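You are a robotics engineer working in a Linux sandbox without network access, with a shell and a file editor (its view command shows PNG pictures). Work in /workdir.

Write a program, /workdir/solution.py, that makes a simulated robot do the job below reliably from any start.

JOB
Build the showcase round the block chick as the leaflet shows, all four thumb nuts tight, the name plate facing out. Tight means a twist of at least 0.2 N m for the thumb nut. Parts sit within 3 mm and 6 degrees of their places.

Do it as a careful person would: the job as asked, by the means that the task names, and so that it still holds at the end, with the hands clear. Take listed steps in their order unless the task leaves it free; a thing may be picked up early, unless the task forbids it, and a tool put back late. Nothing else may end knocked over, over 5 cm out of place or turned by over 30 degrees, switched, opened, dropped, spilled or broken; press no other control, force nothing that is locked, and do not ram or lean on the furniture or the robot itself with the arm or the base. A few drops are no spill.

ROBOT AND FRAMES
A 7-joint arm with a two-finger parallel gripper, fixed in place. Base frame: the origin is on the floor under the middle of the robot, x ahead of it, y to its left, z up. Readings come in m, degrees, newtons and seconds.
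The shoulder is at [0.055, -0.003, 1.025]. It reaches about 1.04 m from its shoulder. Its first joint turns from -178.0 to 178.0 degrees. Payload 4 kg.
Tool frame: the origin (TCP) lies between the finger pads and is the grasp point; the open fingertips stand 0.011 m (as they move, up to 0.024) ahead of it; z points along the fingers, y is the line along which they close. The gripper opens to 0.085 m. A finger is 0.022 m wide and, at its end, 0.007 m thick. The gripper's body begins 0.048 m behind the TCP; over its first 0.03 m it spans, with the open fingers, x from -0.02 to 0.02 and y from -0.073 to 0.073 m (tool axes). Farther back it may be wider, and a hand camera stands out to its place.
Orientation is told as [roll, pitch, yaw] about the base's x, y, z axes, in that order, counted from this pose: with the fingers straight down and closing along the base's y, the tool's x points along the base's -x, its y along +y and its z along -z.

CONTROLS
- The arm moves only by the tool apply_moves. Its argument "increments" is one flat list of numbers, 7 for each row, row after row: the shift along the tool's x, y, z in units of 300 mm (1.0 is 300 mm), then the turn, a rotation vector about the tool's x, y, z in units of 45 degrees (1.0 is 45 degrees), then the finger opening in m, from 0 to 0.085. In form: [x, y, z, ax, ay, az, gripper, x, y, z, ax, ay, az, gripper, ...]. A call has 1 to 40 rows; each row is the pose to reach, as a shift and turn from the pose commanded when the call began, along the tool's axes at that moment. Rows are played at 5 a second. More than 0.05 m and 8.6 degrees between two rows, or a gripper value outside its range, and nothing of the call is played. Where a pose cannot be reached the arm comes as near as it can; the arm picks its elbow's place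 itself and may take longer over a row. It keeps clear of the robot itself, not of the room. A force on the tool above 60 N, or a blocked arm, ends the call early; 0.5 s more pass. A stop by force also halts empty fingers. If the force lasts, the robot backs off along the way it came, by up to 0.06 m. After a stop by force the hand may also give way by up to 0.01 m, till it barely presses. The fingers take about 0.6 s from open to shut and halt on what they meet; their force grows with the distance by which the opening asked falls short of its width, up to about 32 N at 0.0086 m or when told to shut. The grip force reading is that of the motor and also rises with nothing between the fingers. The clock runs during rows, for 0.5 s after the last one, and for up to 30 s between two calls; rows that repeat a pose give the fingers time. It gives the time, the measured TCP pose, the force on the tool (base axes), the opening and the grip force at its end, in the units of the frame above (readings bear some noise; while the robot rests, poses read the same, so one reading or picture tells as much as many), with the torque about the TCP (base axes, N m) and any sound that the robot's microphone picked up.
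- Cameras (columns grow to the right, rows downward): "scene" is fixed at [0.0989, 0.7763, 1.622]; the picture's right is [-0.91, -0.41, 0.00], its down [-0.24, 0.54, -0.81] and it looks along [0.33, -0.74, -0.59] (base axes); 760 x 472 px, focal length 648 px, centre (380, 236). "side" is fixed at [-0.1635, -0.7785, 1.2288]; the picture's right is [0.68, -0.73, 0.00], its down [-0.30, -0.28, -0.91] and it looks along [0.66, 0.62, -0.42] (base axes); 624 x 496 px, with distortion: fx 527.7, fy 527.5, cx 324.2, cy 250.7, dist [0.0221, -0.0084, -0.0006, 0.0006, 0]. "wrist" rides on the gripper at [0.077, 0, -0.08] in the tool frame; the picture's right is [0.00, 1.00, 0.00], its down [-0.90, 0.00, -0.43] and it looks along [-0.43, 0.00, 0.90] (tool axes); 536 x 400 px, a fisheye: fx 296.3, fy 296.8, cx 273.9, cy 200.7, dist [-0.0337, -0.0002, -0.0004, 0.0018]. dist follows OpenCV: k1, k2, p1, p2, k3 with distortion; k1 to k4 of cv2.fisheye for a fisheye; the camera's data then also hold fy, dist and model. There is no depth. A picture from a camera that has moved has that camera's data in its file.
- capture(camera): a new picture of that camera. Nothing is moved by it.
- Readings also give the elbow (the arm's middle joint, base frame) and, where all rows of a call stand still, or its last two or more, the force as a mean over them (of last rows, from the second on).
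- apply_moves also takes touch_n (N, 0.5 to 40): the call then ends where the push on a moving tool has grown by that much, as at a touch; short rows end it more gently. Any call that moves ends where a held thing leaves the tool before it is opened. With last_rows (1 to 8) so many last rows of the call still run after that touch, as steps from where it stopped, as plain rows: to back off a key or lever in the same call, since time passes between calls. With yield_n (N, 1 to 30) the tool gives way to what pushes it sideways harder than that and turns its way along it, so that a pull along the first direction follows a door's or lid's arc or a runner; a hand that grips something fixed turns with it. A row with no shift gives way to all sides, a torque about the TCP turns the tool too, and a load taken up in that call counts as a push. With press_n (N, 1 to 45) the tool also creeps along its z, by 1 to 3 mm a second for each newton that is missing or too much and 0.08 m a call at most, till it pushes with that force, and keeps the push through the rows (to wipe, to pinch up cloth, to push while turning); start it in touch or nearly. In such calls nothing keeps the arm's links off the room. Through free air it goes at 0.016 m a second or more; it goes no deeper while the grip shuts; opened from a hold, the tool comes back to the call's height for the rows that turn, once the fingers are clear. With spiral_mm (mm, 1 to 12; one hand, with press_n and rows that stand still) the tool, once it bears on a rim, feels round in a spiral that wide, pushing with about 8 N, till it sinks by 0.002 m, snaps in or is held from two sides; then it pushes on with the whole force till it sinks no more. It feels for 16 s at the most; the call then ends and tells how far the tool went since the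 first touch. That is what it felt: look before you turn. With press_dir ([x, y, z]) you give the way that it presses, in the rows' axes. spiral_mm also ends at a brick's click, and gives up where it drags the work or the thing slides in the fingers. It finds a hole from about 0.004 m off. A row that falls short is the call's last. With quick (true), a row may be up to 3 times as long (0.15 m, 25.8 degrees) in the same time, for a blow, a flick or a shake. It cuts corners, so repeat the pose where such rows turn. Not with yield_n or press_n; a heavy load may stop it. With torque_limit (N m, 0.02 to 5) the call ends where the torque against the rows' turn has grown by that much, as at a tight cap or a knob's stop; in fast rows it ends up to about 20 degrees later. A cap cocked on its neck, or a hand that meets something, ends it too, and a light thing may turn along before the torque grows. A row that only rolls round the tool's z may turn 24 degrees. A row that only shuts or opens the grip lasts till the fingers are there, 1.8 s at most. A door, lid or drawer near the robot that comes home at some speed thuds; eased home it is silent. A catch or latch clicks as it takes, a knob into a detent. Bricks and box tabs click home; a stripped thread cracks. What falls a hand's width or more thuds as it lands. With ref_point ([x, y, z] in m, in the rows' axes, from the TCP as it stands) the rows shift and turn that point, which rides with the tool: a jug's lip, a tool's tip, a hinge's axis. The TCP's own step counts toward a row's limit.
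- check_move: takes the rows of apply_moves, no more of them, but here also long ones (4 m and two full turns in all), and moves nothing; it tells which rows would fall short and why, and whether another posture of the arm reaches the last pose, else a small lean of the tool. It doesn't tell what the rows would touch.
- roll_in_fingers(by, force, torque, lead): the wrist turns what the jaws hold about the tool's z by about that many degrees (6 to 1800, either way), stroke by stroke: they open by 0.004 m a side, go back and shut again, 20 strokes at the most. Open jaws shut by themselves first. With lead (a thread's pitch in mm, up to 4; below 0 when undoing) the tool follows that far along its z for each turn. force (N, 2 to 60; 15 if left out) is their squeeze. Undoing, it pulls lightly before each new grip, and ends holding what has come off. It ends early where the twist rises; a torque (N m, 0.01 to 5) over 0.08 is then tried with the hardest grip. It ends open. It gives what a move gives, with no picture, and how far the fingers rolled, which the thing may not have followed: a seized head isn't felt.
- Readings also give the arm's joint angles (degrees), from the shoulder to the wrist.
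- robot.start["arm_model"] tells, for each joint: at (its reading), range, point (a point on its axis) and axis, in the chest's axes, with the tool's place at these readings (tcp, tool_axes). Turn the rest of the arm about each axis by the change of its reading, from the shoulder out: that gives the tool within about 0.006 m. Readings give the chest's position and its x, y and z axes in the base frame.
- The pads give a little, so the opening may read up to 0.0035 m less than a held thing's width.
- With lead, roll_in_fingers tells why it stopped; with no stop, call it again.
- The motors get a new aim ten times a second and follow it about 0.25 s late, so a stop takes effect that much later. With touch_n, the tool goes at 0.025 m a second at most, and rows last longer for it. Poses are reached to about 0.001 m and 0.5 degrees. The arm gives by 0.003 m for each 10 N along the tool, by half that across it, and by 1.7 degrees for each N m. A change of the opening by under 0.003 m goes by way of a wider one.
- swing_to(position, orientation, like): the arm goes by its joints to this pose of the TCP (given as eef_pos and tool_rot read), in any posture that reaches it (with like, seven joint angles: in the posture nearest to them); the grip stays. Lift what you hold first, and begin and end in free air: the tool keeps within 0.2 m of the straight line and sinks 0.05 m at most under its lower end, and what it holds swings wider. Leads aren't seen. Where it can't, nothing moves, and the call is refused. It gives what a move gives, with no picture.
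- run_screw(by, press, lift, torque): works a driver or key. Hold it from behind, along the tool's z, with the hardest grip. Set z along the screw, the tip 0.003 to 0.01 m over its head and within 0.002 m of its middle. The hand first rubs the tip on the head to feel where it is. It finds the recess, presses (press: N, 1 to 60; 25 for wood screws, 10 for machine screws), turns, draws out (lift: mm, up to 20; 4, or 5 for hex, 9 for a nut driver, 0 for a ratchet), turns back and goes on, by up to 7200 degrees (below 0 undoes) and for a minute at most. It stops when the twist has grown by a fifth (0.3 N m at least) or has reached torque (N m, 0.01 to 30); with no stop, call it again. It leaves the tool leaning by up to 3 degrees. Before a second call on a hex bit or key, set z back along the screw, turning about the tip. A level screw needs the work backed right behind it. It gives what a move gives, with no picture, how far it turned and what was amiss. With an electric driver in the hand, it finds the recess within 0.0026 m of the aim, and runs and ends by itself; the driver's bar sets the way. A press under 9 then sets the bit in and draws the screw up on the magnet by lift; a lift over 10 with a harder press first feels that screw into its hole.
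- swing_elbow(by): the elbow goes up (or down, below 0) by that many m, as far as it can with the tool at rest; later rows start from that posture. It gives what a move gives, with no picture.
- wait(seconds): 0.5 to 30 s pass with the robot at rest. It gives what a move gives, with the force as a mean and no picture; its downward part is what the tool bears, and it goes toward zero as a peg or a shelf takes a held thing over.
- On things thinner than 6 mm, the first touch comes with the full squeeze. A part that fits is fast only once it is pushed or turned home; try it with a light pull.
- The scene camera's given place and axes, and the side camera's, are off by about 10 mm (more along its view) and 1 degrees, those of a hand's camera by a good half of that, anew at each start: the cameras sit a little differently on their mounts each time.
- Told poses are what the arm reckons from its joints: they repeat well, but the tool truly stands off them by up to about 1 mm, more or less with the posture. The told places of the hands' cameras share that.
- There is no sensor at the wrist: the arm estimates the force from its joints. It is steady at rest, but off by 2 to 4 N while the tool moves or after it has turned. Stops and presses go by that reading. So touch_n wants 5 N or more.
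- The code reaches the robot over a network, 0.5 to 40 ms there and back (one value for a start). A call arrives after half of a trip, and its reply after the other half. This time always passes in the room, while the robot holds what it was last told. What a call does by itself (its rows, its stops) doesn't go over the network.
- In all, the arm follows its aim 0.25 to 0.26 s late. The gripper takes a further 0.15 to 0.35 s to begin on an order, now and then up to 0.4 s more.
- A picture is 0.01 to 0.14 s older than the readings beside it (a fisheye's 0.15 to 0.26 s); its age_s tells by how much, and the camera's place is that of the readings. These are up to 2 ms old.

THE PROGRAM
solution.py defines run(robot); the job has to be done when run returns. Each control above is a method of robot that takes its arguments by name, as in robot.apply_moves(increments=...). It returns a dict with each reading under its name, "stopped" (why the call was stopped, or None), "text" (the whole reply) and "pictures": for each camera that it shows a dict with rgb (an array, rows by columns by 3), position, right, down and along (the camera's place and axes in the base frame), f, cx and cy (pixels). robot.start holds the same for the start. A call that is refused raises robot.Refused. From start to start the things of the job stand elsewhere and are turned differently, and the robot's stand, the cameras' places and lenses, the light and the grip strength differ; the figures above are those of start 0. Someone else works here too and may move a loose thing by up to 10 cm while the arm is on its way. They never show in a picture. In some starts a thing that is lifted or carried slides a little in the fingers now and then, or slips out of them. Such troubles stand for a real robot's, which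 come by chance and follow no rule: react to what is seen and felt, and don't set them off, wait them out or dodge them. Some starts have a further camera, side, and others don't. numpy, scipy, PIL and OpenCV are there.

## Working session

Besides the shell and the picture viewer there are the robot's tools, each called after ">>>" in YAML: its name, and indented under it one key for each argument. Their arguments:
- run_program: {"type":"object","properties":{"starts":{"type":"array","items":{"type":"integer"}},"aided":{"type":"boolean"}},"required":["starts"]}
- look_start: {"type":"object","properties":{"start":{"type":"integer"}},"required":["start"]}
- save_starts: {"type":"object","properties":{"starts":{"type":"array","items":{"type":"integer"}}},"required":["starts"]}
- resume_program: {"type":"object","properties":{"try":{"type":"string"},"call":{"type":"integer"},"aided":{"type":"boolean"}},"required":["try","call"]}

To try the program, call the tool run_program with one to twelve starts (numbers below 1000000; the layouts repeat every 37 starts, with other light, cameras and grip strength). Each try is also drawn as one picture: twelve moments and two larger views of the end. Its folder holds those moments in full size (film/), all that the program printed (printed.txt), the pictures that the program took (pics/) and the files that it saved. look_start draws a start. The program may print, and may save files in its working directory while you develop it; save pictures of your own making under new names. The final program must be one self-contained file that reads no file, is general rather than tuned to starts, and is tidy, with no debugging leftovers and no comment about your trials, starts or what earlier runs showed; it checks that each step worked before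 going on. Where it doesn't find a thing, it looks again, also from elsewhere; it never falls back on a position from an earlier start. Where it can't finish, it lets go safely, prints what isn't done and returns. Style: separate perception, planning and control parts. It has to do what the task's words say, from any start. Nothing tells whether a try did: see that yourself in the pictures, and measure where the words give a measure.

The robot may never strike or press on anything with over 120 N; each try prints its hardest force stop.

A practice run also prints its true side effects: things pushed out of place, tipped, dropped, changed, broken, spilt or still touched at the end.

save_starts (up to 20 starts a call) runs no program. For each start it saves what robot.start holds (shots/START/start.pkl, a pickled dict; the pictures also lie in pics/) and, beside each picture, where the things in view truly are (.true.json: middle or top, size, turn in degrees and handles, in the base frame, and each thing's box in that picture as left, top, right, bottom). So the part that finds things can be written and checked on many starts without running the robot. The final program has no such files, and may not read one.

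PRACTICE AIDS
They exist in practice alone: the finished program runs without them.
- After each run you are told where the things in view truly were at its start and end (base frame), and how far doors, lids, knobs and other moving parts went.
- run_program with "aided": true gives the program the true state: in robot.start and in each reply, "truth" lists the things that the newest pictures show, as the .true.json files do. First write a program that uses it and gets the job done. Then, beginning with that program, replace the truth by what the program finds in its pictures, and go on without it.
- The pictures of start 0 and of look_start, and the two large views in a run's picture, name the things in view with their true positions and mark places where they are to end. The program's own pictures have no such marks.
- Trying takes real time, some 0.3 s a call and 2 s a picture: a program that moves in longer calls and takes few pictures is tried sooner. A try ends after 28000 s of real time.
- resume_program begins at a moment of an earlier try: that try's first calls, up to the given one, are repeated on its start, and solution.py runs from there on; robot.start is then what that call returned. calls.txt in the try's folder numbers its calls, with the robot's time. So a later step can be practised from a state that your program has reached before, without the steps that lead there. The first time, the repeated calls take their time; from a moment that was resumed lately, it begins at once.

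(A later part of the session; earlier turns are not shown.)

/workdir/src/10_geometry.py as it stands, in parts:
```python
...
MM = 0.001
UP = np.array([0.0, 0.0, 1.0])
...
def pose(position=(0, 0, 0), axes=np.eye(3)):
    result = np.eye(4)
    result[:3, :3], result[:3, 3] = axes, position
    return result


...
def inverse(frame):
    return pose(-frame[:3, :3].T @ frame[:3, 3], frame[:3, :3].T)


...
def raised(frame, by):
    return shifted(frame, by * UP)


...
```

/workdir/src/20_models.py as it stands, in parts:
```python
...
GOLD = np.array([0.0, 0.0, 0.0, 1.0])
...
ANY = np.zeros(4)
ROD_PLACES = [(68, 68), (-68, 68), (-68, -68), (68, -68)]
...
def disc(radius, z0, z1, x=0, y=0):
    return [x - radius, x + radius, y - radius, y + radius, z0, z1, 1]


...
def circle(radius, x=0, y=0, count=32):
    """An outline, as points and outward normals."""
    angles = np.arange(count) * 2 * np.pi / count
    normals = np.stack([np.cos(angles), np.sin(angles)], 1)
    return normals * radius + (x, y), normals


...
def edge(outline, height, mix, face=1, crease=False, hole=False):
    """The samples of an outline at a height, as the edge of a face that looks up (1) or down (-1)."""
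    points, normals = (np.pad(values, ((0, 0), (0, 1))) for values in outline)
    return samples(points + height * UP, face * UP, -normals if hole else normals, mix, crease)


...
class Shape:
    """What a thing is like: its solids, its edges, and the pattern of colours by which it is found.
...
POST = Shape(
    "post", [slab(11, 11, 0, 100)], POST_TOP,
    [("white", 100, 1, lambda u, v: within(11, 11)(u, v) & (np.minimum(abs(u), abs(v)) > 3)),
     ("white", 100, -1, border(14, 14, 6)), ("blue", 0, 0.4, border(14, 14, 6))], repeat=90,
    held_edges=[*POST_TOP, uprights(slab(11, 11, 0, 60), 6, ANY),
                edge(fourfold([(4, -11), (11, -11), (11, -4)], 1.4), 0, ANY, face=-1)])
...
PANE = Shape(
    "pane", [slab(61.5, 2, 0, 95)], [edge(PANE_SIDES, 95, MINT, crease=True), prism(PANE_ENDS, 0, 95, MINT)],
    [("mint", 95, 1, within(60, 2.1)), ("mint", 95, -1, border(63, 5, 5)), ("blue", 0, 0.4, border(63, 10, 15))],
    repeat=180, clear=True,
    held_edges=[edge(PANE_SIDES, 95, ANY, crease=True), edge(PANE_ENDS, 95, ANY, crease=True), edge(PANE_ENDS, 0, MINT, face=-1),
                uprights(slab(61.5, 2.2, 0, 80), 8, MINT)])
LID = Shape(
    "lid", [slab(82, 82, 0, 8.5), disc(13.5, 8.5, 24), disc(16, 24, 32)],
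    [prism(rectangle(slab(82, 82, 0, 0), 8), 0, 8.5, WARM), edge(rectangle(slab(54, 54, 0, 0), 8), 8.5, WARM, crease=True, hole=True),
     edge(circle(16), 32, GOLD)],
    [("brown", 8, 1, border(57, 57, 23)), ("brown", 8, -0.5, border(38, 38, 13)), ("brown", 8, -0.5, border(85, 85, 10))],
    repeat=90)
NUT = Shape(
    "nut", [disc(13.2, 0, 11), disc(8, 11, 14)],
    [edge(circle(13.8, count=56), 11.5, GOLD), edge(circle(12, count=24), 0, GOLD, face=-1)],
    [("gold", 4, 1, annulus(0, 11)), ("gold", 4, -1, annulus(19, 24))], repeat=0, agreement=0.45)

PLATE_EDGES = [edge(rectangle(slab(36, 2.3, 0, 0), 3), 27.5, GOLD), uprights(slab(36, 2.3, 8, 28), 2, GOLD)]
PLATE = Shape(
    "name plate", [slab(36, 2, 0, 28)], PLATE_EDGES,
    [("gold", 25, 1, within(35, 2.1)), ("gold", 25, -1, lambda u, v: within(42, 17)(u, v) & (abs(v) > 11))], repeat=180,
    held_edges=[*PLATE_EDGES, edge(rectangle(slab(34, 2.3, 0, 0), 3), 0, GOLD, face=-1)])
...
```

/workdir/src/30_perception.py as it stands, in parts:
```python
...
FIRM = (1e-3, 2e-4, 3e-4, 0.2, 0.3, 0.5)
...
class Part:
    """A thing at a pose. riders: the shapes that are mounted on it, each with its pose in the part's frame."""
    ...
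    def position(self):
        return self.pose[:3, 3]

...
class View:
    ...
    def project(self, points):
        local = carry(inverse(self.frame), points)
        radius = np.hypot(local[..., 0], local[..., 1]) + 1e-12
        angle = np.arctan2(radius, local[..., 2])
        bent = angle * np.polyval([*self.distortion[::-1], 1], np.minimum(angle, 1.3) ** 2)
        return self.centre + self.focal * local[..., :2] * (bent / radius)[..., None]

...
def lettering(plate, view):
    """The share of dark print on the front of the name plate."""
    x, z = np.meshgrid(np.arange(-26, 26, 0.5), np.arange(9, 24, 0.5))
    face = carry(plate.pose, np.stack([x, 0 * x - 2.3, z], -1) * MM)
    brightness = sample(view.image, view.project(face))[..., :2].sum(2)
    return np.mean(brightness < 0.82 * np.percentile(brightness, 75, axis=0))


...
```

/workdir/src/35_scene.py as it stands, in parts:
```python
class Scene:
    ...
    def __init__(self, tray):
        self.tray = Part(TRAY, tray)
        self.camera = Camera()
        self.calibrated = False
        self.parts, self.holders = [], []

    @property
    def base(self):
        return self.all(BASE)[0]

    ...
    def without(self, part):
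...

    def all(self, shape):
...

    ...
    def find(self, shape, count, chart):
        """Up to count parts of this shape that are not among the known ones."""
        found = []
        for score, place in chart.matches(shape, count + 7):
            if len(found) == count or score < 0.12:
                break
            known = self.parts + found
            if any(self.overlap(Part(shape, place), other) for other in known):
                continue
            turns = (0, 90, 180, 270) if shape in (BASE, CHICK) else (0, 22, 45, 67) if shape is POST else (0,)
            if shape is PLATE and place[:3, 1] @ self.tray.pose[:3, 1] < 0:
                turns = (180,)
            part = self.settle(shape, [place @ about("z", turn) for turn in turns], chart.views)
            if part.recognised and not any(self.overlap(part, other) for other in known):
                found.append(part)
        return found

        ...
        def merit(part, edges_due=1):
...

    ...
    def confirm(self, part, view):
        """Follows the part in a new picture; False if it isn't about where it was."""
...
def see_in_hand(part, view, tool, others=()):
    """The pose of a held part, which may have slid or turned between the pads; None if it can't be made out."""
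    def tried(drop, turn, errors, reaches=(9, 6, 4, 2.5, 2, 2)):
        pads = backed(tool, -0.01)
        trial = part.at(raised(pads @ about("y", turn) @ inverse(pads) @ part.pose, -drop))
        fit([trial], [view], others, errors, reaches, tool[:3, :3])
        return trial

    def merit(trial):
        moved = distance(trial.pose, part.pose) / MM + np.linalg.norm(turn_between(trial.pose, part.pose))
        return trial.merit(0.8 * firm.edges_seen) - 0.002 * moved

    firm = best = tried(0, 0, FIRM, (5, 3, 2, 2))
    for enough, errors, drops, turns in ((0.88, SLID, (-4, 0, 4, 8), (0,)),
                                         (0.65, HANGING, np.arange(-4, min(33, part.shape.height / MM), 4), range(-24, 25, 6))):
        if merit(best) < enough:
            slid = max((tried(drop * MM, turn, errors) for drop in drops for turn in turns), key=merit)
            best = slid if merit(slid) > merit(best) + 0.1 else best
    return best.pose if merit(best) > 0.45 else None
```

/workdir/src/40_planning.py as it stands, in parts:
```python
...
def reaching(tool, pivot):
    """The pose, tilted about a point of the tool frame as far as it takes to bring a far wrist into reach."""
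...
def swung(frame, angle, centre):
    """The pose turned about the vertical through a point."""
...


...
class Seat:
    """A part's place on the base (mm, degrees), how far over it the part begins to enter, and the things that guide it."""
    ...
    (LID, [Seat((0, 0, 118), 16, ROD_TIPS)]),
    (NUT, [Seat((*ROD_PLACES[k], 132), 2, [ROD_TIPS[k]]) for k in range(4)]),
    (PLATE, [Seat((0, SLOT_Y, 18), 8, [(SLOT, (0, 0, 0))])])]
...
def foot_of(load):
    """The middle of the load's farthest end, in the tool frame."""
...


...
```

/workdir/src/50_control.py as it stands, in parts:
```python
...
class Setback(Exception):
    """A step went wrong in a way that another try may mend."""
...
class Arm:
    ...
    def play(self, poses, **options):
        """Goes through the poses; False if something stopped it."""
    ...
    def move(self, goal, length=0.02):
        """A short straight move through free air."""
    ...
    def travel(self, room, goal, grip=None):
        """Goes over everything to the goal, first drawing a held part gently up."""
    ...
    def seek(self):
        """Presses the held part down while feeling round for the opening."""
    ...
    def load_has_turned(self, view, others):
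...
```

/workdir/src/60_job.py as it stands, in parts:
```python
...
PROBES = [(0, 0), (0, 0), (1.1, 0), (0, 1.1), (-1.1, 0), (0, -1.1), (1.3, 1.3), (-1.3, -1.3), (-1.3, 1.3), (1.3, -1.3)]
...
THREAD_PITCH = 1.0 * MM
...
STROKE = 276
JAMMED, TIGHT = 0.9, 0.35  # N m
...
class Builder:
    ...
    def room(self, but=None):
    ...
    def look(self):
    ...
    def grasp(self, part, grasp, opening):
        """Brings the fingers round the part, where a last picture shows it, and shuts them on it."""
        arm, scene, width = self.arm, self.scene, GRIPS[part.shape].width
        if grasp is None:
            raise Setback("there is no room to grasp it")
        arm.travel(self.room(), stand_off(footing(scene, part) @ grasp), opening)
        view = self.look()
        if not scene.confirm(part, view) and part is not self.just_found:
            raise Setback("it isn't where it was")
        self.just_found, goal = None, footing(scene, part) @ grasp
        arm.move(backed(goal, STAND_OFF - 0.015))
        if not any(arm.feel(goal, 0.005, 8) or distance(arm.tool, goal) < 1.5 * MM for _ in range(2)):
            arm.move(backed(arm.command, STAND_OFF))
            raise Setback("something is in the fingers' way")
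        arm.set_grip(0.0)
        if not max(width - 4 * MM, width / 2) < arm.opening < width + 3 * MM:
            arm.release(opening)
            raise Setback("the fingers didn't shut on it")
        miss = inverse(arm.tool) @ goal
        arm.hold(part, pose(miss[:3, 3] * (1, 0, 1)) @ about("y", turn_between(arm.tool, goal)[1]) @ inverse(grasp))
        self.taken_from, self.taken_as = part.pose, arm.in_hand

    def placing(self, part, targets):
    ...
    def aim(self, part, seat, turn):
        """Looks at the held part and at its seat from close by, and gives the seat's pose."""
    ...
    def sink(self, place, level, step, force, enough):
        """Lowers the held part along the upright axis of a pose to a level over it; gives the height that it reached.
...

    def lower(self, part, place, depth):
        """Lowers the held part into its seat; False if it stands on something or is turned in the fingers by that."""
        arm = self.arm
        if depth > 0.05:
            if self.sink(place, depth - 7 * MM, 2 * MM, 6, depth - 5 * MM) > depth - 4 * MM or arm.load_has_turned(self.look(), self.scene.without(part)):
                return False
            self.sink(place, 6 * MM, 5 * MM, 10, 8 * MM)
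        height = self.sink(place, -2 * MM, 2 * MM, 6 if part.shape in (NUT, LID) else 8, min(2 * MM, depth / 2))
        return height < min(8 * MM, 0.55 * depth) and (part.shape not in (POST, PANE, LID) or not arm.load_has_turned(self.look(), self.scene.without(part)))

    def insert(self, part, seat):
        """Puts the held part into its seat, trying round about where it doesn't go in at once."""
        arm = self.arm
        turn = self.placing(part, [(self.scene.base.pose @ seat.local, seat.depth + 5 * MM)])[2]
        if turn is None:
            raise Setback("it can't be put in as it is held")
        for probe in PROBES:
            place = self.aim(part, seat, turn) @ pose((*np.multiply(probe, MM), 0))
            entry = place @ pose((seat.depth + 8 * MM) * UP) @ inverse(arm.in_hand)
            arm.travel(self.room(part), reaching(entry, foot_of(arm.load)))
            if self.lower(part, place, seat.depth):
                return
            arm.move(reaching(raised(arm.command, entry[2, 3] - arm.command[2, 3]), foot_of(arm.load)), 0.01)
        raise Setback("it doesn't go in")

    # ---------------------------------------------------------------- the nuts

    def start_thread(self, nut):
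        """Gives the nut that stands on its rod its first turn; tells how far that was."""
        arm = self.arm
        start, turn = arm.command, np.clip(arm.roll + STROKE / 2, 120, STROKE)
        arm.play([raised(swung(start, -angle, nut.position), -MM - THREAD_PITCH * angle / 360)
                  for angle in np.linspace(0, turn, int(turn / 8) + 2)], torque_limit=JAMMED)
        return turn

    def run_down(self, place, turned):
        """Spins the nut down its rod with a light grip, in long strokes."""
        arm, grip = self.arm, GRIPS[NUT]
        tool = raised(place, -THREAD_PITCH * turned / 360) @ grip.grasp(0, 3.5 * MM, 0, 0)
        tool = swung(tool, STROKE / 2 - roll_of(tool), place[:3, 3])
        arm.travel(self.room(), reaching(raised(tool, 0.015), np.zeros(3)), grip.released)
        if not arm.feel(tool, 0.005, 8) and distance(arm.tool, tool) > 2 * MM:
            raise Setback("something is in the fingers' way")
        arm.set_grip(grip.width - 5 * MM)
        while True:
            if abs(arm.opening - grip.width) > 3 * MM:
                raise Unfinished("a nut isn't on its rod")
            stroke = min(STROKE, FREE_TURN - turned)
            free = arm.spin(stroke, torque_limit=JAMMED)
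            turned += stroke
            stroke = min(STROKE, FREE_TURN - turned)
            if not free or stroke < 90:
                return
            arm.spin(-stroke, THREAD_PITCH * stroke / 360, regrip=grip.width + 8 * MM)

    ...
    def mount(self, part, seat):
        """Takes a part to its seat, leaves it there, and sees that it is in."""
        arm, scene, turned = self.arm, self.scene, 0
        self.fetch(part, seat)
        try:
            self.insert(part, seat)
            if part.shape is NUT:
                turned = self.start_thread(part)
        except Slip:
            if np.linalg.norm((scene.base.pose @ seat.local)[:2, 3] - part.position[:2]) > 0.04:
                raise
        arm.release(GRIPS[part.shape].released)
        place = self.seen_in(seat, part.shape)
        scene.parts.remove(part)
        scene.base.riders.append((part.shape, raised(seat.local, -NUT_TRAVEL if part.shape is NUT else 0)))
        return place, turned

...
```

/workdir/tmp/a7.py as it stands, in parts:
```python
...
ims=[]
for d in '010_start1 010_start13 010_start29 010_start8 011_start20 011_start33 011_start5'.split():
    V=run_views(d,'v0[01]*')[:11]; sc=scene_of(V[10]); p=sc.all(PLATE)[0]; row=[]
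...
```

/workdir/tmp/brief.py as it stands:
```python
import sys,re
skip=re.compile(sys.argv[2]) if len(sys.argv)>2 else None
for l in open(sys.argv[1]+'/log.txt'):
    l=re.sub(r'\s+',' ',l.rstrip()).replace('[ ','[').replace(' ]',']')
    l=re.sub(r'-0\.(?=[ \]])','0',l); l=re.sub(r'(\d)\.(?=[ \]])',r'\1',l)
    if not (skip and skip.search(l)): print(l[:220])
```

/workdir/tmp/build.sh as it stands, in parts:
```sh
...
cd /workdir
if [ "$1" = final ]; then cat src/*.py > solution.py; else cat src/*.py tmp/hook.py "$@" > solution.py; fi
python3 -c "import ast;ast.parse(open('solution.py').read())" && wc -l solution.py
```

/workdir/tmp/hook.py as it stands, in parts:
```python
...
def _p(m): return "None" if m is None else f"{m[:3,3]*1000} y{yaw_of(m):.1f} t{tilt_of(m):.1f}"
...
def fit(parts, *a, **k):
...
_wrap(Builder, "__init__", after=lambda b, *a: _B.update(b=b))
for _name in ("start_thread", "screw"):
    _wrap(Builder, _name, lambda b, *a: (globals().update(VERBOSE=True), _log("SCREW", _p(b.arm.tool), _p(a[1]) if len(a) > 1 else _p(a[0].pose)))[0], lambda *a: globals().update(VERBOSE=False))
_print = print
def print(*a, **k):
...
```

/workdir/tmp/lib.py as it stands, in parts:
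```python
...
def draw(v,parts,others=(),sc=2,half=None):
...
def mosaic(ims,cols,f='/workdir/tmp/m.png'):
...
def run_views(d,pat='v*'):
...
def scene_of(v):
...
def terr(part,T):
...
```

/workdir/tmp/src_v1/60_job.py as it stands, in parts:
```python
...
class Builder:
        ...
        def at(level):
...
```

```bash
cd /workdir; for s in 0 2 13 36; do echo == $s; python3 tmp/brief.py runs/014_start$s | grep -E "PROBE|SEEK|PRINT|ABORT|hand (nut|post)|Error" | sed -E "s/'(contact_force|mean force|wrist_torque)[^']*',? ?//g" | cut -c1-170; done; grep -h SEEK runs/014_start0/log.txt | head -3
```

```text
== 0
 62.1 c30 PROBE name plate (1.2, 0) 8.5 [0.5 -0.6 8.5]
 69.5 c31 SEEK [-1.8 -0.1 0.4] ['the tool went since the first touch: [-0.0018, -0.0002, -0.0075]', 'stopped in r
 76.8 c36 PROBE name plate (0, 1.6) 8.3 [1.1 -0.3 8.3]
 81.1 c37 SEEK [-1.3 0.1 0.6] ['the tool went since the first touch: [-0.0022, 0.0001, -0.0079]', 'stopped in r
 88.3 c42 PROBE name plate (-1.2, -1.2) 8.6 [-0.1 0.3 8.6]
 90.8 c43 SEEK [-0.1 1.6 0.6] ['the tool went since the first touch: [-0.0001, 0.001, -0.0077]', 'stopped in row 2:
 98.2 c48 PROBE name plate (0, 0) 8.2 [0.7 -0.4 8.2]
 102.6 c49 SEEK [-1.3 0.5 0.5] ['the tool went since the first touch: [-0.0021, 0.0006, -0.0077]', 'stopped in row 
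 135.3 c63 v18 hand nut q0.80/15 n5 tool d[-0.1 0.3 0] r[0 0 0]
 138.8 c65 PROBE nut (0, 0) 0.0 [0.3 -0.1 0]
 141.3 c68 v19 hand nut q1.00/15 n1 tool d[0 0.2 0] r[0 0 0]
 144.8 c70 PROBE nut (0, 0) 0.0 [-0.4 -0.3 0]
 161.9 c71 SEEK [-3.3 -1.3 -1.9] ['the tool went since the first touch: [0.0017, 0.0022, -0.0022]']
 164.6 c74 v20 hand nut q0.94/16 n1 tool d[-1.8 0.3 -0.2] r[0 0 0]
 168.1 c76 PROBE nut (1.5, 0) 0.4 [-0.3 -0.3 0.4]
 181.4 c77 SEEK [-7.6 6.1 -2.9] ['the tool went since the first touch: [0.0099, -0.0011, -0.0035]', 'stopped in 
 183.9 c80 v21 hand nut q1.00/15 n1 tool d[-0.8 0.1 -0.1] r[0 0 0]
 183.9 c80 PRINT nut: it has slid in the fingers; trying again
 187.1 c82 v22 hand nut q0.80/15 n5 tool d[-0.1 0 0] r[0 0 0]
 211.1 c98 v27 hand nut q0.82/17 n5 tool d[-0.8 0.4 -0.1] r[0 0 0]
 214.7 c100 PROBE nut (0, 0) -0.2 [-0.5 -0.3 -0.2]
 217.2 c103 v28 hand nut q0.88/17 n1 tool d[0.3 0.3 0] r[0 0 0]
 220.8 c105 PROBE nut (0, 0) -0.2 [0.1 0.2 -0.2]
 228.8 c106 SEEK [5.3 -0.5 -0.6] ['the tool went since the first touch: [0.0051, 0.0008, -0.0006]', 'stopped in row
 231.3 c109 v29 hand nut q1.00/16 n1 tool d[-0.9 0.1 -0.1] r[0 0 0]
 235.1 c111 PROBE nut (1.5, 0) 1.7 [-0.2 -0.2 1.7]
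 243.9 c112 SEEK [-1.9 -0.7 -1.1] ['the tool went since the first touch: [-0.0016, -0.0011, -0.0028]', 'stopped 
 246.4 c115 v30 hand nut q0.94/16 n1 tool d[-0.1 0 0] r[0 0 0]
 249.6 c117 PROBE nut (0, -1.5) -0.7 [0.1 0.1 -0.7]
 258.3 c118 SEEK [0.4 0 -2] ['the tool went since the first touch: [0.001, 0.0001, -0.0011]', 'stopped in row 2:
 260.8 c121 v31 hand nut q0.88/17 n1 tool d[-1 0.3 -0.1] r[0 0 0]
 260.8 c121 PRINT nut: it has slid in the fingers; trying again
 263.9 c123 v32 hand nut q0.89/18 n1 tool d[-0.2 0 0] r[0 0 0]
 288.3 c139 v37 hand nut q1.00/17 n1 tool d[0.1 0.3 0] r[0 0 0]
 292.1 c141 PROBE nut (0, 0) 0.2 [-0.7 -0.1 0.2]
 294.4 c144 v38 hand nut q0.94/17 n1 tool d[-0.5 0.3 -0.1] r[0 0 0]
 297.6 c146 PROBE nut (0, 0) 0.4 [0.3 0 0.4]
 314.4 c147 SEEK [7.5 -1.5 -0.4] ['the tool went since the first touch: [0.0067, 0.0013, -0.0008]']
 321.3 c154 v39 hand nut q0.69/16 n5 tool d[2.9 0.4 0.2] r[0 0 0]
 321.3 c154 PRINT nut: it has slid in the fingers; trying again
 324.5 c156 v40 hand nut q1.00/17 n1 tool d[0.6 0.4 0] r[0 0 0]
 349.1 c172 v45 hand nut q0.81/16 n5 tool d[-0.3 0.2 0] r[0 0 0]
 349.1 c172 PRINT nut: its seat isn't where it was; trying again
 349.1 c172 ABORT setbacks
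== 2
 70.4 c31 PROBE name plate (1.2, 0) 10.2 [0 0.1 10.2]
 75.4 c32 SEEK [-1 -1 2.2] ['the tool went since the first touch: [0.0012, -0.0008, -0.0077]', 'stopped in row 2: 
 82.5 c37 PROBE name plate (0, 1.6) 10.2 [-0.1 -0.1 10.2]
 87.9 c38 SEEK [0.4 -3.3 2.1] ['the tool went since the first touch: [0.0029, 0.001, -0.008]', 'stopped in row 2:
 95.1 c43 PROBE name plate (-1.2, -1.2) 9.9 [-0.1 0 9.9]
 100.8 c44 SEEK [1.3 -1 1.8] ['the tool went since the first touch: [0.0007, 0.0016, -0.0079]', 'stopped in row 
 108.8 c49 PROBE name plate (0, 0) 2.0 [-0.1 -1.1 2]
 145.4 c65 v18 hand nut q0.76/17 n5 tool d[-1.7 0 -0.2] r[0 0 0] ERR[-0.2 -0.3 0.1]
 149.3 c67 PROBE nut (0, 0) 0.1 [-0.1 0.1 0.1]
 151.6 c70 v19 hand nut q0.82/17 n5 tool d[-0.4 -0.1 -0.1] r[0 0 0] ERR[-0.4 -0.4 0.7] TILT1
 155.2 c72 PROBE nut (0, 0) 0.2 [-0.2 1 0.2]
 163.4 c73 SEEK [-5 -4.6 -0.7] ['the tool went since the first touch: [0.0001, 0.0074, -0.0009]', 'stopped in row
 166.1 c76 v20 hand nut q0.94/17 n1 tool d[-0.9 0.1 -0.1] r[0 0 0] ERR[0.5 -0.2 -1] TILT1
 166.1 c76 PRINT nut: it has slid in the fingers; trying again
 168.4 c78 v21 hand nut q1.00/18 n1 tool d[-1 0.1 -0.1] r[0 0 0] ERR[1.2 -1.6 -0.6] TILT1
 193.4 c94 v26 hand nut q1.00/17 n1 tool d[0.1 -0.2 0] r[0 0 0] ERR[0.6 -0.3 0] TILT1
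 193.4 c94 PRINT nut: its seat isn't where it was; trying again
 195.8 c96 v27 hand nut q0.94/17 n1 tool d[-0.6 0.4 0] r[0 0 0] ERR[0.6 -0.9 -0.4]
 232.6 c118 v35 hand nut q0.82/17 n5 tool d[-0.1 0 0] r[0 0 0] ERR[1 -0.7 -0.2]
 236.0 c120 PROBE nut (0, 0) 2.2 [0.2 -0.1 2.2]
 238.3 c123 v36 hand nut q0.82/17 n5 tool d[0.2 0 0] r[0 0 0] ERR[0.2 -0.3 -0.5]
 242.0 c125 PROBE nut (0, 0) 1.9 [-0.4 0.1 1.9]
 249.7 c126 SEEK [-1.1 -3 -0.8] ['the tool went since the first touch: [0.001, -0.0032, -0.0026]', 'stopped in ro
 252.2 c129 v37 hand nut q0.88/17 n1 tool d[-0.8 -0.1 -0.1] r[0 0 0] ERR[1.1 -0.7 -0.7]
 255.6 c131 PROBE nut (1.5, 0) 1.6 [-0.4 0 1.6]
 263.8 c132 SEEK [-1.6 -1.3 -1.1] ['the tool went since the first touch: [-0.0009, -0.0019, -0.0026]', 'stopped in
 266.3 c135 v38 hand nut q0.88/17 n5 tool d[1.2 0.2 0.1] r[0 0 0] ERR[-0.4 0.5 -0.5] TILT12
 266.3 c135 PRINT nut: its seat isn't where it was; trying again
 271.0 c136 PRINT nut: the hand was stopped on its way; trying again
 271.0 c136 ABORT setbacks
== 13
 88.9 c45 PROBE name plate (1.2, 0) 10.7 [0.3 -0.2 10.7]
 94.9 c46 SEEK [-1.4 -1.3 2.9] ['the tool went since the first touch: [0.0021, -0.0004, -0.0077]', 'stopped in r
 101.9 c51 PROBE name plate (0, 1.6) 10.8 [0.5 -0.4 10.8]
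 105.5 c52 SEEK [-0.3 -2.9 2.6] ['the tool went since the first touch: [0.0019, 0.0011, -0.0079]', 'stopped in r
 112.6 c57 PROBE name plate (-1.2, -1.2) 11.0 [0.3 -0.7 11]
 117.9 c58 SEEK [2 0.2 2.7] ['the tool went since the first touch: [-0.0018, 0.0004, -0.0078]', 'stopped in ro
 125.5 c63 PROBE name plate (0, 0) 2.5 [0.7 -1 2.5]
 161.0 c79 v22 hand nut q1.00/16 n5 tool d[-1 -0.3 1.4] r[-0.5 0.2 0] ERR[1.3 -0.4 -1.2] TILT1
 164.5 c81 PROBE nut (0, 0) -1.6 [0.6 0.5 -1.6]
 166.9 c84 v23 hand nut q1.00/17 n1 tool d[-0.4 -0.1 0] r[0 0 0] ERR[1.9 -0.5 -0.9]
 170.2 c86 PROBE nut (0, 0) 0.7 [-0.1 0.3 0.7]
 177.3 c87 SEEK [0.1 1.7 -1.7] ['the tool went since the first touch: [0.0013, 0.0006, -0.0025]', 'stopped in r
 183.9 c94 v24 hand nut q0.71/17 n5 tool d[1.8 0 0.1] r[0 0 0] ERR[0.8 -0.4 -1.9] TILT13
 183.9 c94 PRINT nut: its seat isn't where it was; trying again
 186.8 c96 v25 hand nut q0.82/17 n5 tool d[-1.4 0.1 -0.1] r[0 0 0] ERR[1.5 -0.8 -0.9] TILT13
 219.3 c118 PRINT nut: the fingers didn't shut on it; trying again
 237.6 c131 v37 hand nut q0.94/16 n1 tool d[0.1 -0.3 0] r[0 0 0] ERR[0.7 -0.8 -0.8] TILT1
 240.7 c133 PROBE nut (0, 0) -0.4 [-0.1 -0.2 -0.4]
 243.2 c136 v38 hand nut q1.00/16 n1 tool d[0.2 -0.2 0] r[0 0 0] ERR[0.9 -0.4 -0.3] TILT1
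 246.4 c138 PROBE nut (0, 0) -0.3 [0.8 0 -0.3]
 254.6 c139 SEEK [-1.9 8.7 -0.8] ['the tool went since the first touch: [-0.0088, 0.0018, -0.0007]']
 257.2 c142 v39 hand nut q0.81/16 n5 tool d[-1.1 -0.1 -0.1] r[0 0 0] ERR[1.7 -1.2 -1.2] TILT1
 257.2 c142 PRINT nut: its seat isn't where it was; trying again
 260.0 c144 v40 hand nut q0.71/17 n5 tool d[-0.7 0 0] r[0 0 0] ERR[2 -1.4 -0.4]
 296.0 c167 v48 hand nut q1.00/17 n1 tool d[-1.1 -0.1 -0.1] r[0 0 0] ERR[1 -0.1 0] TILT2
 299.1 c169 PROBE nut (0, 0) 0.3 [0.3 -0.8 0.3]
 301.6 c172 v49 hand nut q0.88/17 n1 tool d[0.5 -0.1 0.1] r[0 0 0] ERR[0.5 -0.6 0.7]
 304.7 c174 PROBE nut (0, 0) 0.2 [0.4 -0.1 0.2]
 312.6 c175 SEEK [9 0.2 -0.7] ['the tool went since the first touch: [-0.0081, 0.0039, -0.0006]']
 315.2 c178 v50 hand nut q0.94/16 n1 tool d[0.6 -0.3 0.1] r[0 0 0] ERR[-0.6 -0.5 -0.1] TILT12
 315.2 c178 PRINT nut: its seat isn't where it was; trying again
 315.2 c178 ABORT setbacks
== 36
 60.6 c27 v12 hand nut q1.00/17 n5 tool d[-3.9 0.3 4.5] r[0 -0.1 -0.1] ERR[0.6 -2.2 -5.1]
 85.5 c38 v14 hand nut q0.73/15 n5 tool d[3 0.1 0.2] r[0 0 0]
 133.2 c65 PROBE name plate (1.2, 0) 9.9 [0.9 0.5 9.9]
 138.7 c66 SEEK [-1.4 -1.3 2.2] ['the tool went since the first touch: [-0.0017, 0.0021, -0.008]', 'stopped in
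 145.5 c71 PROBE name plate (0, 1.6) 10.1 [0.4 0.8 10.1]
 152.7 c72 SEEK [0.7 -3.9 1.9] ['the tool went since the first touch: [-0.005, -0.0005, -0.0079]', 'stopped in row
 159.4 c77 PROBE name plate (-1.2, -1.2) 9.5 [-1.2 0.7 9.5]
 165.7 c78 SEEK [0.8 1.6 1.2] ['the tool went since the first touch: [0.0006, -0.0016, -0.0079]', 'stopped in 
 173.4 c83 PROBE name plate (0, 0) 1.6 [0.3 -0.8 1.6]
 202.6 c97 v26 hand nut q0.94/16 n1 tool d[-0.1 0.1 0] r[0 0 0]
 205.7 c99 PROBE nut (0, 0) -0.1 [0.4 0.3 -0.1]
 208.1 c102 v27 hand nut q0.88/16 n5 tool d[-0.2 0.1 0] r[0 0 0]
 211.2 c104 PROBE nut (0, 0) -0.2 [-0.6 0 -0.2]
 218.9 c105 SEEK [-0.4 1.3 -1.1] ['the tool went since the first touch: [0.0007, -0.0011, -0.0009]', 'stopped i
 221.3 c108 v28 hand nut q0.94/16 n1 tool d[-0.8 0.1 0] r[0 0 0]
 224.6 c110 PROBE nut (1.5, 0) 1.2 [-0.3 -0.1 1.2]
 236.7 c111 SEEK [3.5 9.7 -2.5] ['the tool went since the first touch: [-0.0009, -0.0101, -0.0037]']
 239.1 c114 v29 hand nut q1.00/17 n1 tool d[-1.8 0.1 -0.1] r[0 0 0]
 239.1 c114 PRINT nut: it has slid in the fingers; trying again
 242.0 c116 v30 hand nut q0.76/17 n5 tool d[-0.3 0.2 0] r[0 0 0]
 265.3 c132 v35 hand nut q0.94/16 n1 tool d[-0.7 0.2 0] r[0 0 0]
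 265.3 c132 PRINT nut: its seat isn't where it was; trying again
 268.2 c134 v36 hand nut q0.75/16 n5 tool d[0.6 -0.3 -2.1] r[0 -0.1 0]
 304.4 c157 v44 hand nut q0.94/16 n1 tool d[-1.8 0 -0.1] r[0 0 0]
 307.5 c159 PROBE nut (0, 0) 0.0 [-0.6 0 0]
 309.9 c162 v45 hand nut q0.94/16 n1 tool d[0.3 0 0] r[0 0 0]
 313.0 c164 PROBE nut (0, 0) 0.1 [-0.1 -0.6 0.1]
 319.7 c165 SEEK [-2.5 3.4 -0.5] ['the tool went since the first touch: [-0.0035, -0.0028, -0.0004]', 'stopped i
 322.1 c168 v46 hand nut q1.00/16 n5 tool d[0 0 -0.2] r[-0.5 0.8 0]
 325.4 c170 PROBE nut (1.5, 0) 2.1 [0.1 -0.3 2.1]
 338.5 c171 SEEK [-10.9 6.6 -1.3] ['the tool went since the first touch: [-0.0051, -0.0122, -0.0033]']
 340.9 c174 v47 hand nut q1.00/16 n1 tool d[-1.7 -0.1 -0.1] r[0 0 0]
 340.9 c174 PRINT nut: it has slid in the fingers; trying again
 343.7 c176 v48 hand nut q0.81/16 n5 tool d[0.1 -0.1 0] r[0 0 0]
 368.1 c192 v53 hand nut q0.94/17 n1 tool d[-1 0.2 -0.1] r[0 0 0]
 368.1 c192 PRINT nut: its seat isn't where it was; trying again
 368.1 c192 ABORT setbacks
  69.5 c31 SEEK [-1.8 -0.1  0.4] ['contact_force: [0.1, -1.7, 1.4]', 'mean force: [0.04, -0.19, 7.59]', 'wrist_torque: [0.35, -0.11, 0.07]', 'the tool went since the first touch: [-0.0018, -0.0002, -0.0075]', 'stopped in row 2: it sank and bears again, or is held from two sides; the commanded pose is now the measured one']
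  81.1 c37 SEEK [-1.3  0.1  0.6] ['contact_force: [0.6, -0.5, 0.5]', 'mean force: [-0.98, -0.57, 5.75]', 'wrist_torque: [-0.02, -0.08, 0.09]', 'the tool went since the first touch: [-0.0022, 0.0001, -0.0079]', 'stopped in row 2: it sank and bears again, or is held from two sides; the commanded pose is now the measured one']
  90.8 c43 SEEK [-0.1  1.6  0.6] ['contact_force: [-1.2, 1.7, 3.8]', 'mean force: [-0.85, 1.6, 6.44]', 'wrist_torque: [-0.1, -0.09, 0.0]', 'the tool went since the first touch: [-0.0001, 0.001, -0.0077]', 'stopped in row 2: it sank and bears again, or is held from two sides; the commanded pose is now the measured one']
```

```bash
cd /workdir; export OMP_NUM_THREADS=1; cat > tmp/a10.py <<'E'
exec(open('tmp/lib.py').read())
ims=[]
for d in ('014_start0','014_start2','014_start13','014_start36','013_start8'):
    k=0
    for v in run_views(d):
        if 'view_from' in v.name: continue
        sc=scene_of(v); p=sc.all(PLATE)[0]
        if 'grasp' in v.name and np.linalg.norm(p.position-v.state['tool'][:3,3])<0.11:
            sc.confirm(p,v); print(d,v.name,round(lettering(p,v),3))
        H=[q for q in sc.parts if q.held and q.shape is NUT]
        if H and 'aim' in v.name and k<2:
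            k+=1; p=H[0]; p.pose=see_in_hand(p,v,v.state['tool']); im=draw(v,[p],sc=4); c=v.project(p.middle)*4
            ims.append(cv2.getRectSubPix(im,(400,400),tuple(map(float,c))))
mosaic(ims,4)
E
python3 tmp/a10.py; grep -B1 -A3 "TILT12\|TILT13" runs/014_start13/log.txt | grep ">" | head -5
```

```text
014_start0 v011_grasp 0.274
014_start2 v011_grasp 0.338
014_start13 v015_grasp 0.256
014_start36 v019_grasp 0.285
013_start8 v017_grasp 0.314
013_start8 v035_grasp 0.34
 180.6 c91    > swing 0 {} [ 443.   363.3 1001.1] [-0.1 -0.6  2.9] F [-0.7  0.2 -2. ] Tz -0.19 o26.9 g44.9 J7 118   
 186.8 c97    > apply 13 {'touch': 6} [581.7 166.3 777.1] [  0.4  -0.7 -29.8] F [-0.5  0.   1.5] Tz 0.09 o26.9 g44.7 J7 107 row 13: touch; the commanded pose now lies on the row's line  
```

View /workdir/tmp/m.png

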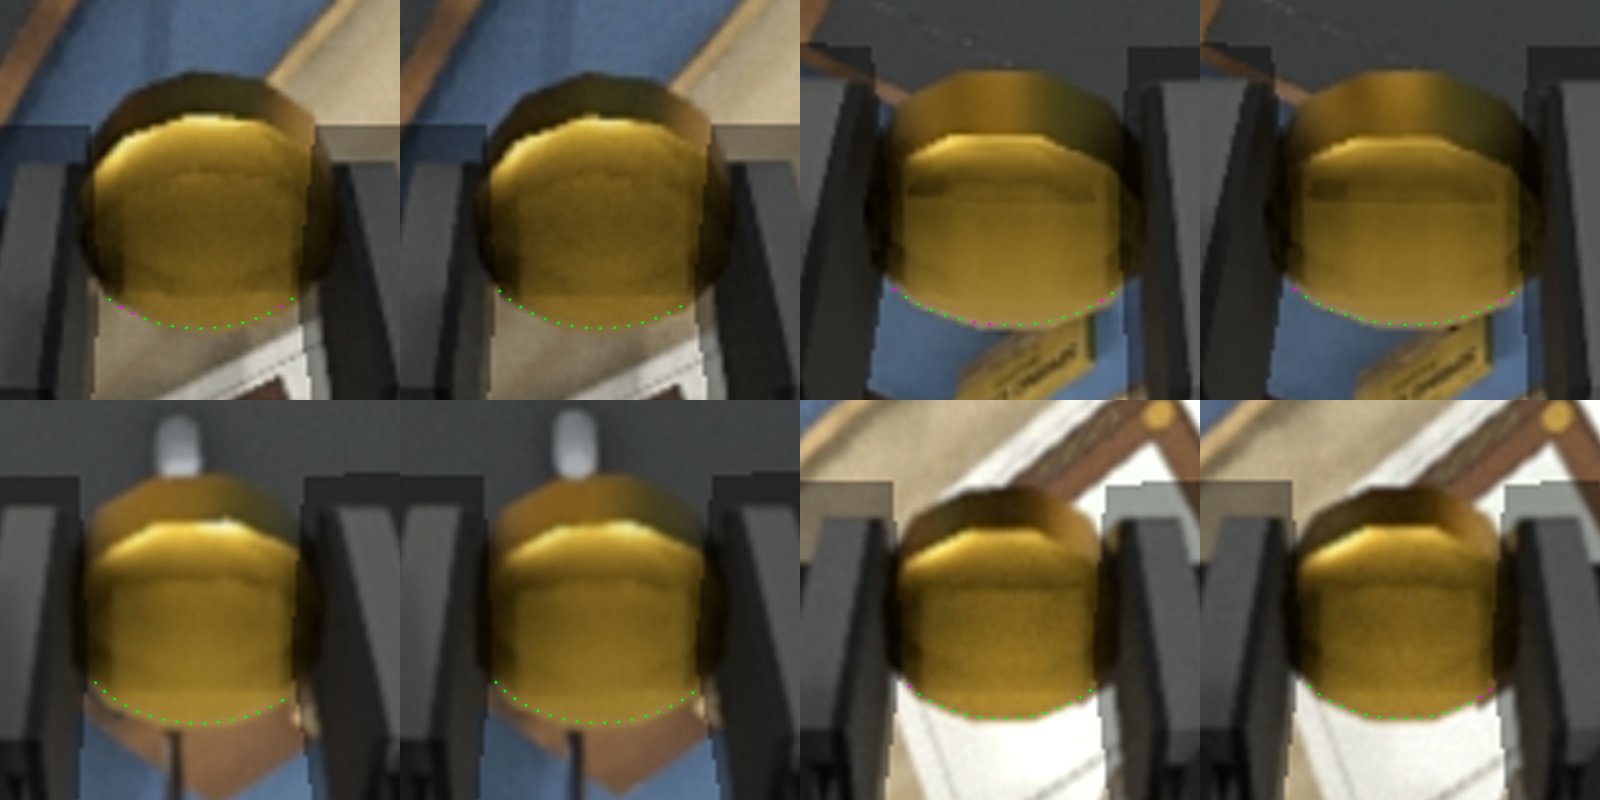

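```bash
cd /workdir; export OMP_NUM_THREADS=1; cat > tmp/a11.py <<'E'
exec(open('tmp/lib.py').read())
top=Shape('n',[disc(13.2,0,11),disc(8,11,14)],[edge(circle(13.8,count=56),11.5,GOLD)])
bot=Shape('n',[disc(13.2,0,11),disc(8,11,14)],[edge(circle(13.5,count=56),0,ANY,face=-1)])
R=[]
for d in ('014_start0','014_start2','014_start13','014_start36','011_start33'):
    prev=''
    for v in run_views(d):
        first='grasp' in prev; prev=v.name
        if 'aim' not in v.name: continue
        H=[q for q in scene_of(v).parts if q.held and q.shape is NUT]
        if not H or not first: continue
        T=v.state['tool']; out=[]
        for sh in (top,bot):
            p=Part(sh,H[0].pose,held=True); fit([p],[v],(),(2e-3,2e-4,1e-5,.01,.01,.01),(7,4,2,2),T[:3,:3]); out+=[((p.position-H[0].position)@T[:3,:3])[0]*1000,p.quality,p.edges_seen]
        e,_=terr(H[0],v.truth); e=-(e@T[:3,:3])
        print(d,v.name,np.array(out),e if np.linalg.norm(e)<9 else ''); R.append(out)
print(np.mean(R,0),np.std(R,0))
E
python3 tmp/a11.py
```

```text
014_start0 v018_aim [-0.16  0.8  15.   -1.97  0.79 19.  ] 
014_start0 v027_aim [-0.86  0.82 17.   -3.07  0.78 18.  ] 
014_start0 v037_aim [ 0.1   1.   17.   -2.32  1.   18.  ] 
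014_start0 v045_aim [-0.32  0.81 16.   -2.59  0.94 18.  ] 
014_start2 v018_aim [-1.91  0.76 17.   -4.31  1.   19.  ] [-1.55  0.28 -0.06]
014_start2 v026_aim [ 0.05  1.   17.   -2.14  1.   20.  ] [ 0.69 -0.4  -0.06]
014_start2 v035_aim [-0.09  0.82 17.   -1.57  1.   19.  ] [ 1.01 -0.28 -0.16]
014_start13 v022_aim [ 0.25  0.81 16.   -1.95  0.89 18.  ] [0.27 0.15 0.15]
014_start13 v037_aim [ 0.1   0.94 16.   -1.89  1.   19.  ] [ 0.77  0.59 -0.75]
014_start13 v048_aim [-1.17  1.   17.   -3.31  0.95 20.  ] [-0.14  0.07 -0.05]
014_start36 v026_aim [-0.08  0.94 16.   -2.66  1.   18.  ] 
014_start36 v035_aim [-0.79  0.94 16.   -3.44  0.94 17.  ] 
014_start36 v044_aim [-1.97  0.94 16.    2.93  0.56 18.  ] 
014_start36 v053_aim [-1.06  0.94 17.   -3.66  1.   18.  ] 
011_start33 v053_aim [-1.25  1.   16.   -3.69  0.94 18.  ] 
[-0.61  0.9  16.4  -2.38  0.92 18.47] [0.71 0.08 0.61 1.62 0.12 0.81]
```

```bash
cd /workdir; export OMP_NUM_THREADS=1; python3 - <<'E'
def sub(f,a,b):
    s=open(f).read(); assert a in s,(f,a); open(f,'w').write(s.replace(a,b))
sub('src/20_models.py','''repeat=0, agreement=0.45)

PLATE_EDGES''','''repeat=0, agreement=0.45,
    held_edges=[edge(circle(14.4, count=56), 11.5, GOLD), edge(circle(13.3, count=56), 4.5, ANY, face=-1)])

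PLATE_EDGES''')
S='src/35_scene.py'
sub(S,'''        if merit(best) < enough:
''','''        if merit(best) < enough and part.shape is not NUT:
''')
sub(S,'''        self.parts, self.holders = [], []
''','''        self.parts, self.holders = [], []
        self.plate_back = tray[:3, 1]  # the way that the back of the name plate is taken to face
''')
sub(S,'place[:3, 1] @ self.tray.pose[:3, 1] < 0','place[:3, 1] @ self.plate_back < 0')
sub('src/40_planning.py','Seat((*ROD_PLACES[k], 132), 2,','Seat((*ROD_PLACES[k], 132), 1.7,')
J='src/60_job.py'
sub(J,'''        self.just_found, goal = None''','''        if part.shape is PLATE and lettering(part, view) < 0.08:
            scene.plate_back = -scene.plate_back
            raise Setback("its lettering isn't on this side")
        self.just_found, goal = None''')
s=open(J).read(); a=s.index('    def lower(self'); b=s.index('    # ---------------------------------------------------------------- the nuts')
s=s[:a]+'''    def lower(self, part, place, depth):
        """Lowers the held part into its seat; False if it stands on something or is turned in the fingers by that."""
        arm, home = self.arm, min(8 * MM, 0.55 * depth)

        def turned():
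            return part.shape in (POST, PANE, LID) and arm.load_has_turned(self.look(), self.scene.without(part))

        if part.shape in (POST, PANE):
            if self.sink(place, depth - 7 * MM, 2 * MM, 6, depth - 5 * MM) > depth - 4 * MM or turned():
                return False
            self.sink(place, 6 * MM, 5 * MM, 10, home)
        if self.sink(place, -2 * MM, 2 * MM, 6 if part.shape in (NUT, LID) else 8, min(2 * MM, home)) > home and part.shape is PLATE:
            arm.seek()
        return part.position[2] - place[2, 3] < home and not turned()

    def insert(self, part, seat):
        """Puts the held part into its seat, trying round about where it doesn't go in at once."""
        arm = self.arm
        turn = self.placing(part, [(self.scene.base.pose @ seat.local, seat.depth + 5 * MM)])[2]
        if turn is None:
            raise Setback("it can't be put in as it is held")
        for probe in PROBES:
            place = self.aim(part, seat, turn) @ pose((*np.multiply(probe, MM), 0))
            entry = reaching(place @ pose((seat.depth + 8 * MM) * UP) @ inverse(arm.in_hand), foot_of(arm.load))
            arm.travel(self.room(part), entry)
            if self.lower(part, place, seat.depth):
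                return
            if part.shape is NUT:
                self.turn_nut(part, -20, 0)  # frees a thread that has caught
            arm.move(reaching(raised(arm.command, entry[2, 3] - arm.command[2, 3]), foot_of(arm.load)), 0.01)
        raise Setback("it doesn't go in")

'''+s[b:]
a=s.index('    def start_thread'); b=s.index('    def run_down')
s=s[:a]+'''    def turn_nut(self, nut, angle, press):
        """Turns the held nut clockwise about its own axis, pressed down a little."""
        start = self.arm.command
        self.arm.play([raised(swung(start, -each, nut.position), -press - THREAD_PITCH * each / 360)
                       for each in np.linspace(0, angle, int(abs(angle) / 8) + 2)], torque_limit=JAMMED)

'''+s[b:]
s=s.replace('''                turned = self.start_thread(part)
''','''                turned = np.clip(arm.roll + STROKE / 2, 120, STROKE)
                self.turn_nut(part, turned, MM)
''')
open(J,'w').write(s)
sub('tmp/hook.py','("start_thread", "screw")','("turn_nut", "screw")')
sub('tmp/hook.py','_p(a[1]) if len(a) > 1 else _p(a[0].pose)','_p(a[0].pose) if isinstance(a[0], Part) else _p(a[1])')
E
cat > tmp/a12.py <<'E'
exec(open('tmp/lib.py').read())
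R=[]
for d in sys.argv[1:]:
    prev=''
    for v in run_views(d):
        first='grasp' in prev; prev=v.name
        H=[q for q in scene_of(v).parts if q.held and q.shape is NUT] if 'aim' in v.name and first else []
        if H:
            T=v.state['tool']; p=H[0].at(H[0].pose); fit([p],[v],(),FIRM,(5,3,2,2),T[:3,:3]); print(d,v.name,(p.position-H[0].position)@T[:3,:3]*1000,round(p.quality,2),p.edges_seen)
E
python3 tmp/a12.py 014_start0 014_start2 014_start13 014_start36; timeout 300 python3 tmp/mock.py 20; tmp/build.sh
```

```text
014_start0 v018_aim [ 0.59  0.63 -0.09] 0.97 32
014_start0 v027_aim [-0.12  0.56 -0.11] 0.88 33
014_start0 v037_aim [0.53 0.49 0.13] 0.88 34
014_start0 v045_aim [0.26 0.43 0.01] 0.94 33
014_start2 v018_aim [-0.59  0.28 -0.23] 0.82 34
014_start2 v026_aim [ 1.38 -0.01 -0.14] 0.76 33
014_start2 v035_aim [ 1.89  0.14 -0.23] 0.76 33
014_start13 v022_aim [ 0.81 -0.44  0.16] 0.88 32
014_start13 v037_aim [ 0.73 -0.34  0.08] 0.94 33
014_start13 v048_aim [-0.47 -0.25 -0.03] 0.91 34
014_start36 v026_aim [0.17 0.18 0.26] 0.97 33
014_start36 v035_aim [-0.58  0.23  0.28] 0.91 33
014_start36 v044_aim [-1.54  0.26  0.07] 0.91 33
014_start36 v053_aim [-0.82  0.27  0.24] 0.97 33
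1785 solution.py
Traceback (most recent call last):
  File "/workdir/tmp/mock.py", line 38, in <module>
    for n in [int(a) for a in sys.argv[1:]]: go(n)
                                             ~~^^^
  File "/workdir/tmp/mock.py", line 36, in go
    t0=time.process_time(); b.build(); b.withdraw()
                            ~~~~~~~^^
  File "<string>", line 1663, in build
  File "<string>", line 1602, in persist
  File "<string>", line 1663, in <lambda>
  File "<string>", line 1644, in mount
  File "<string>", line 1538, in insert
  File "<string>", line 1521, in lower
  File "<string>", line 1518, in turned
  File "<string>", line 1311, in load_has_turned
TypeError: go.<locals>.<lambda>() takes 3 positional arguments but 4 were given
```

```bash
cd /workdir; ls; wc -l src/* solution.py; ls runs | tail -20; cat tmp/build.sh
```

```text
dev
pics
runs
shots
solution.py
src
start0
tmp
    86 src/10_geometry.py
   251 src/20_models.py
   329 src/30_perception.py
   214 src/35_scene.py
   310 src/40_planning.py
   135 src/50_control.py
   363 src/60_job.py
  1785 solution.py
  3473 total
008_start8
009_start0
010_start1
010_start13
010_start29
010_start8
011_start20
011_start33
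011_start5
011_start8
012_start20
012_start5
013_start13
013_start2
013_start36
013_start8
014_start0
014_start13
014_start2
014_start36
#!/bin/bash
cd /workdir
if [ "$1" = final ]; then cat src/*.py > solution.py; else cat src/*.py tmp/hook.py "$@" > solution.py; fi
python3 -c "import ast;ast.parse(open('solution.py').read())" && wc -l solution.py
```

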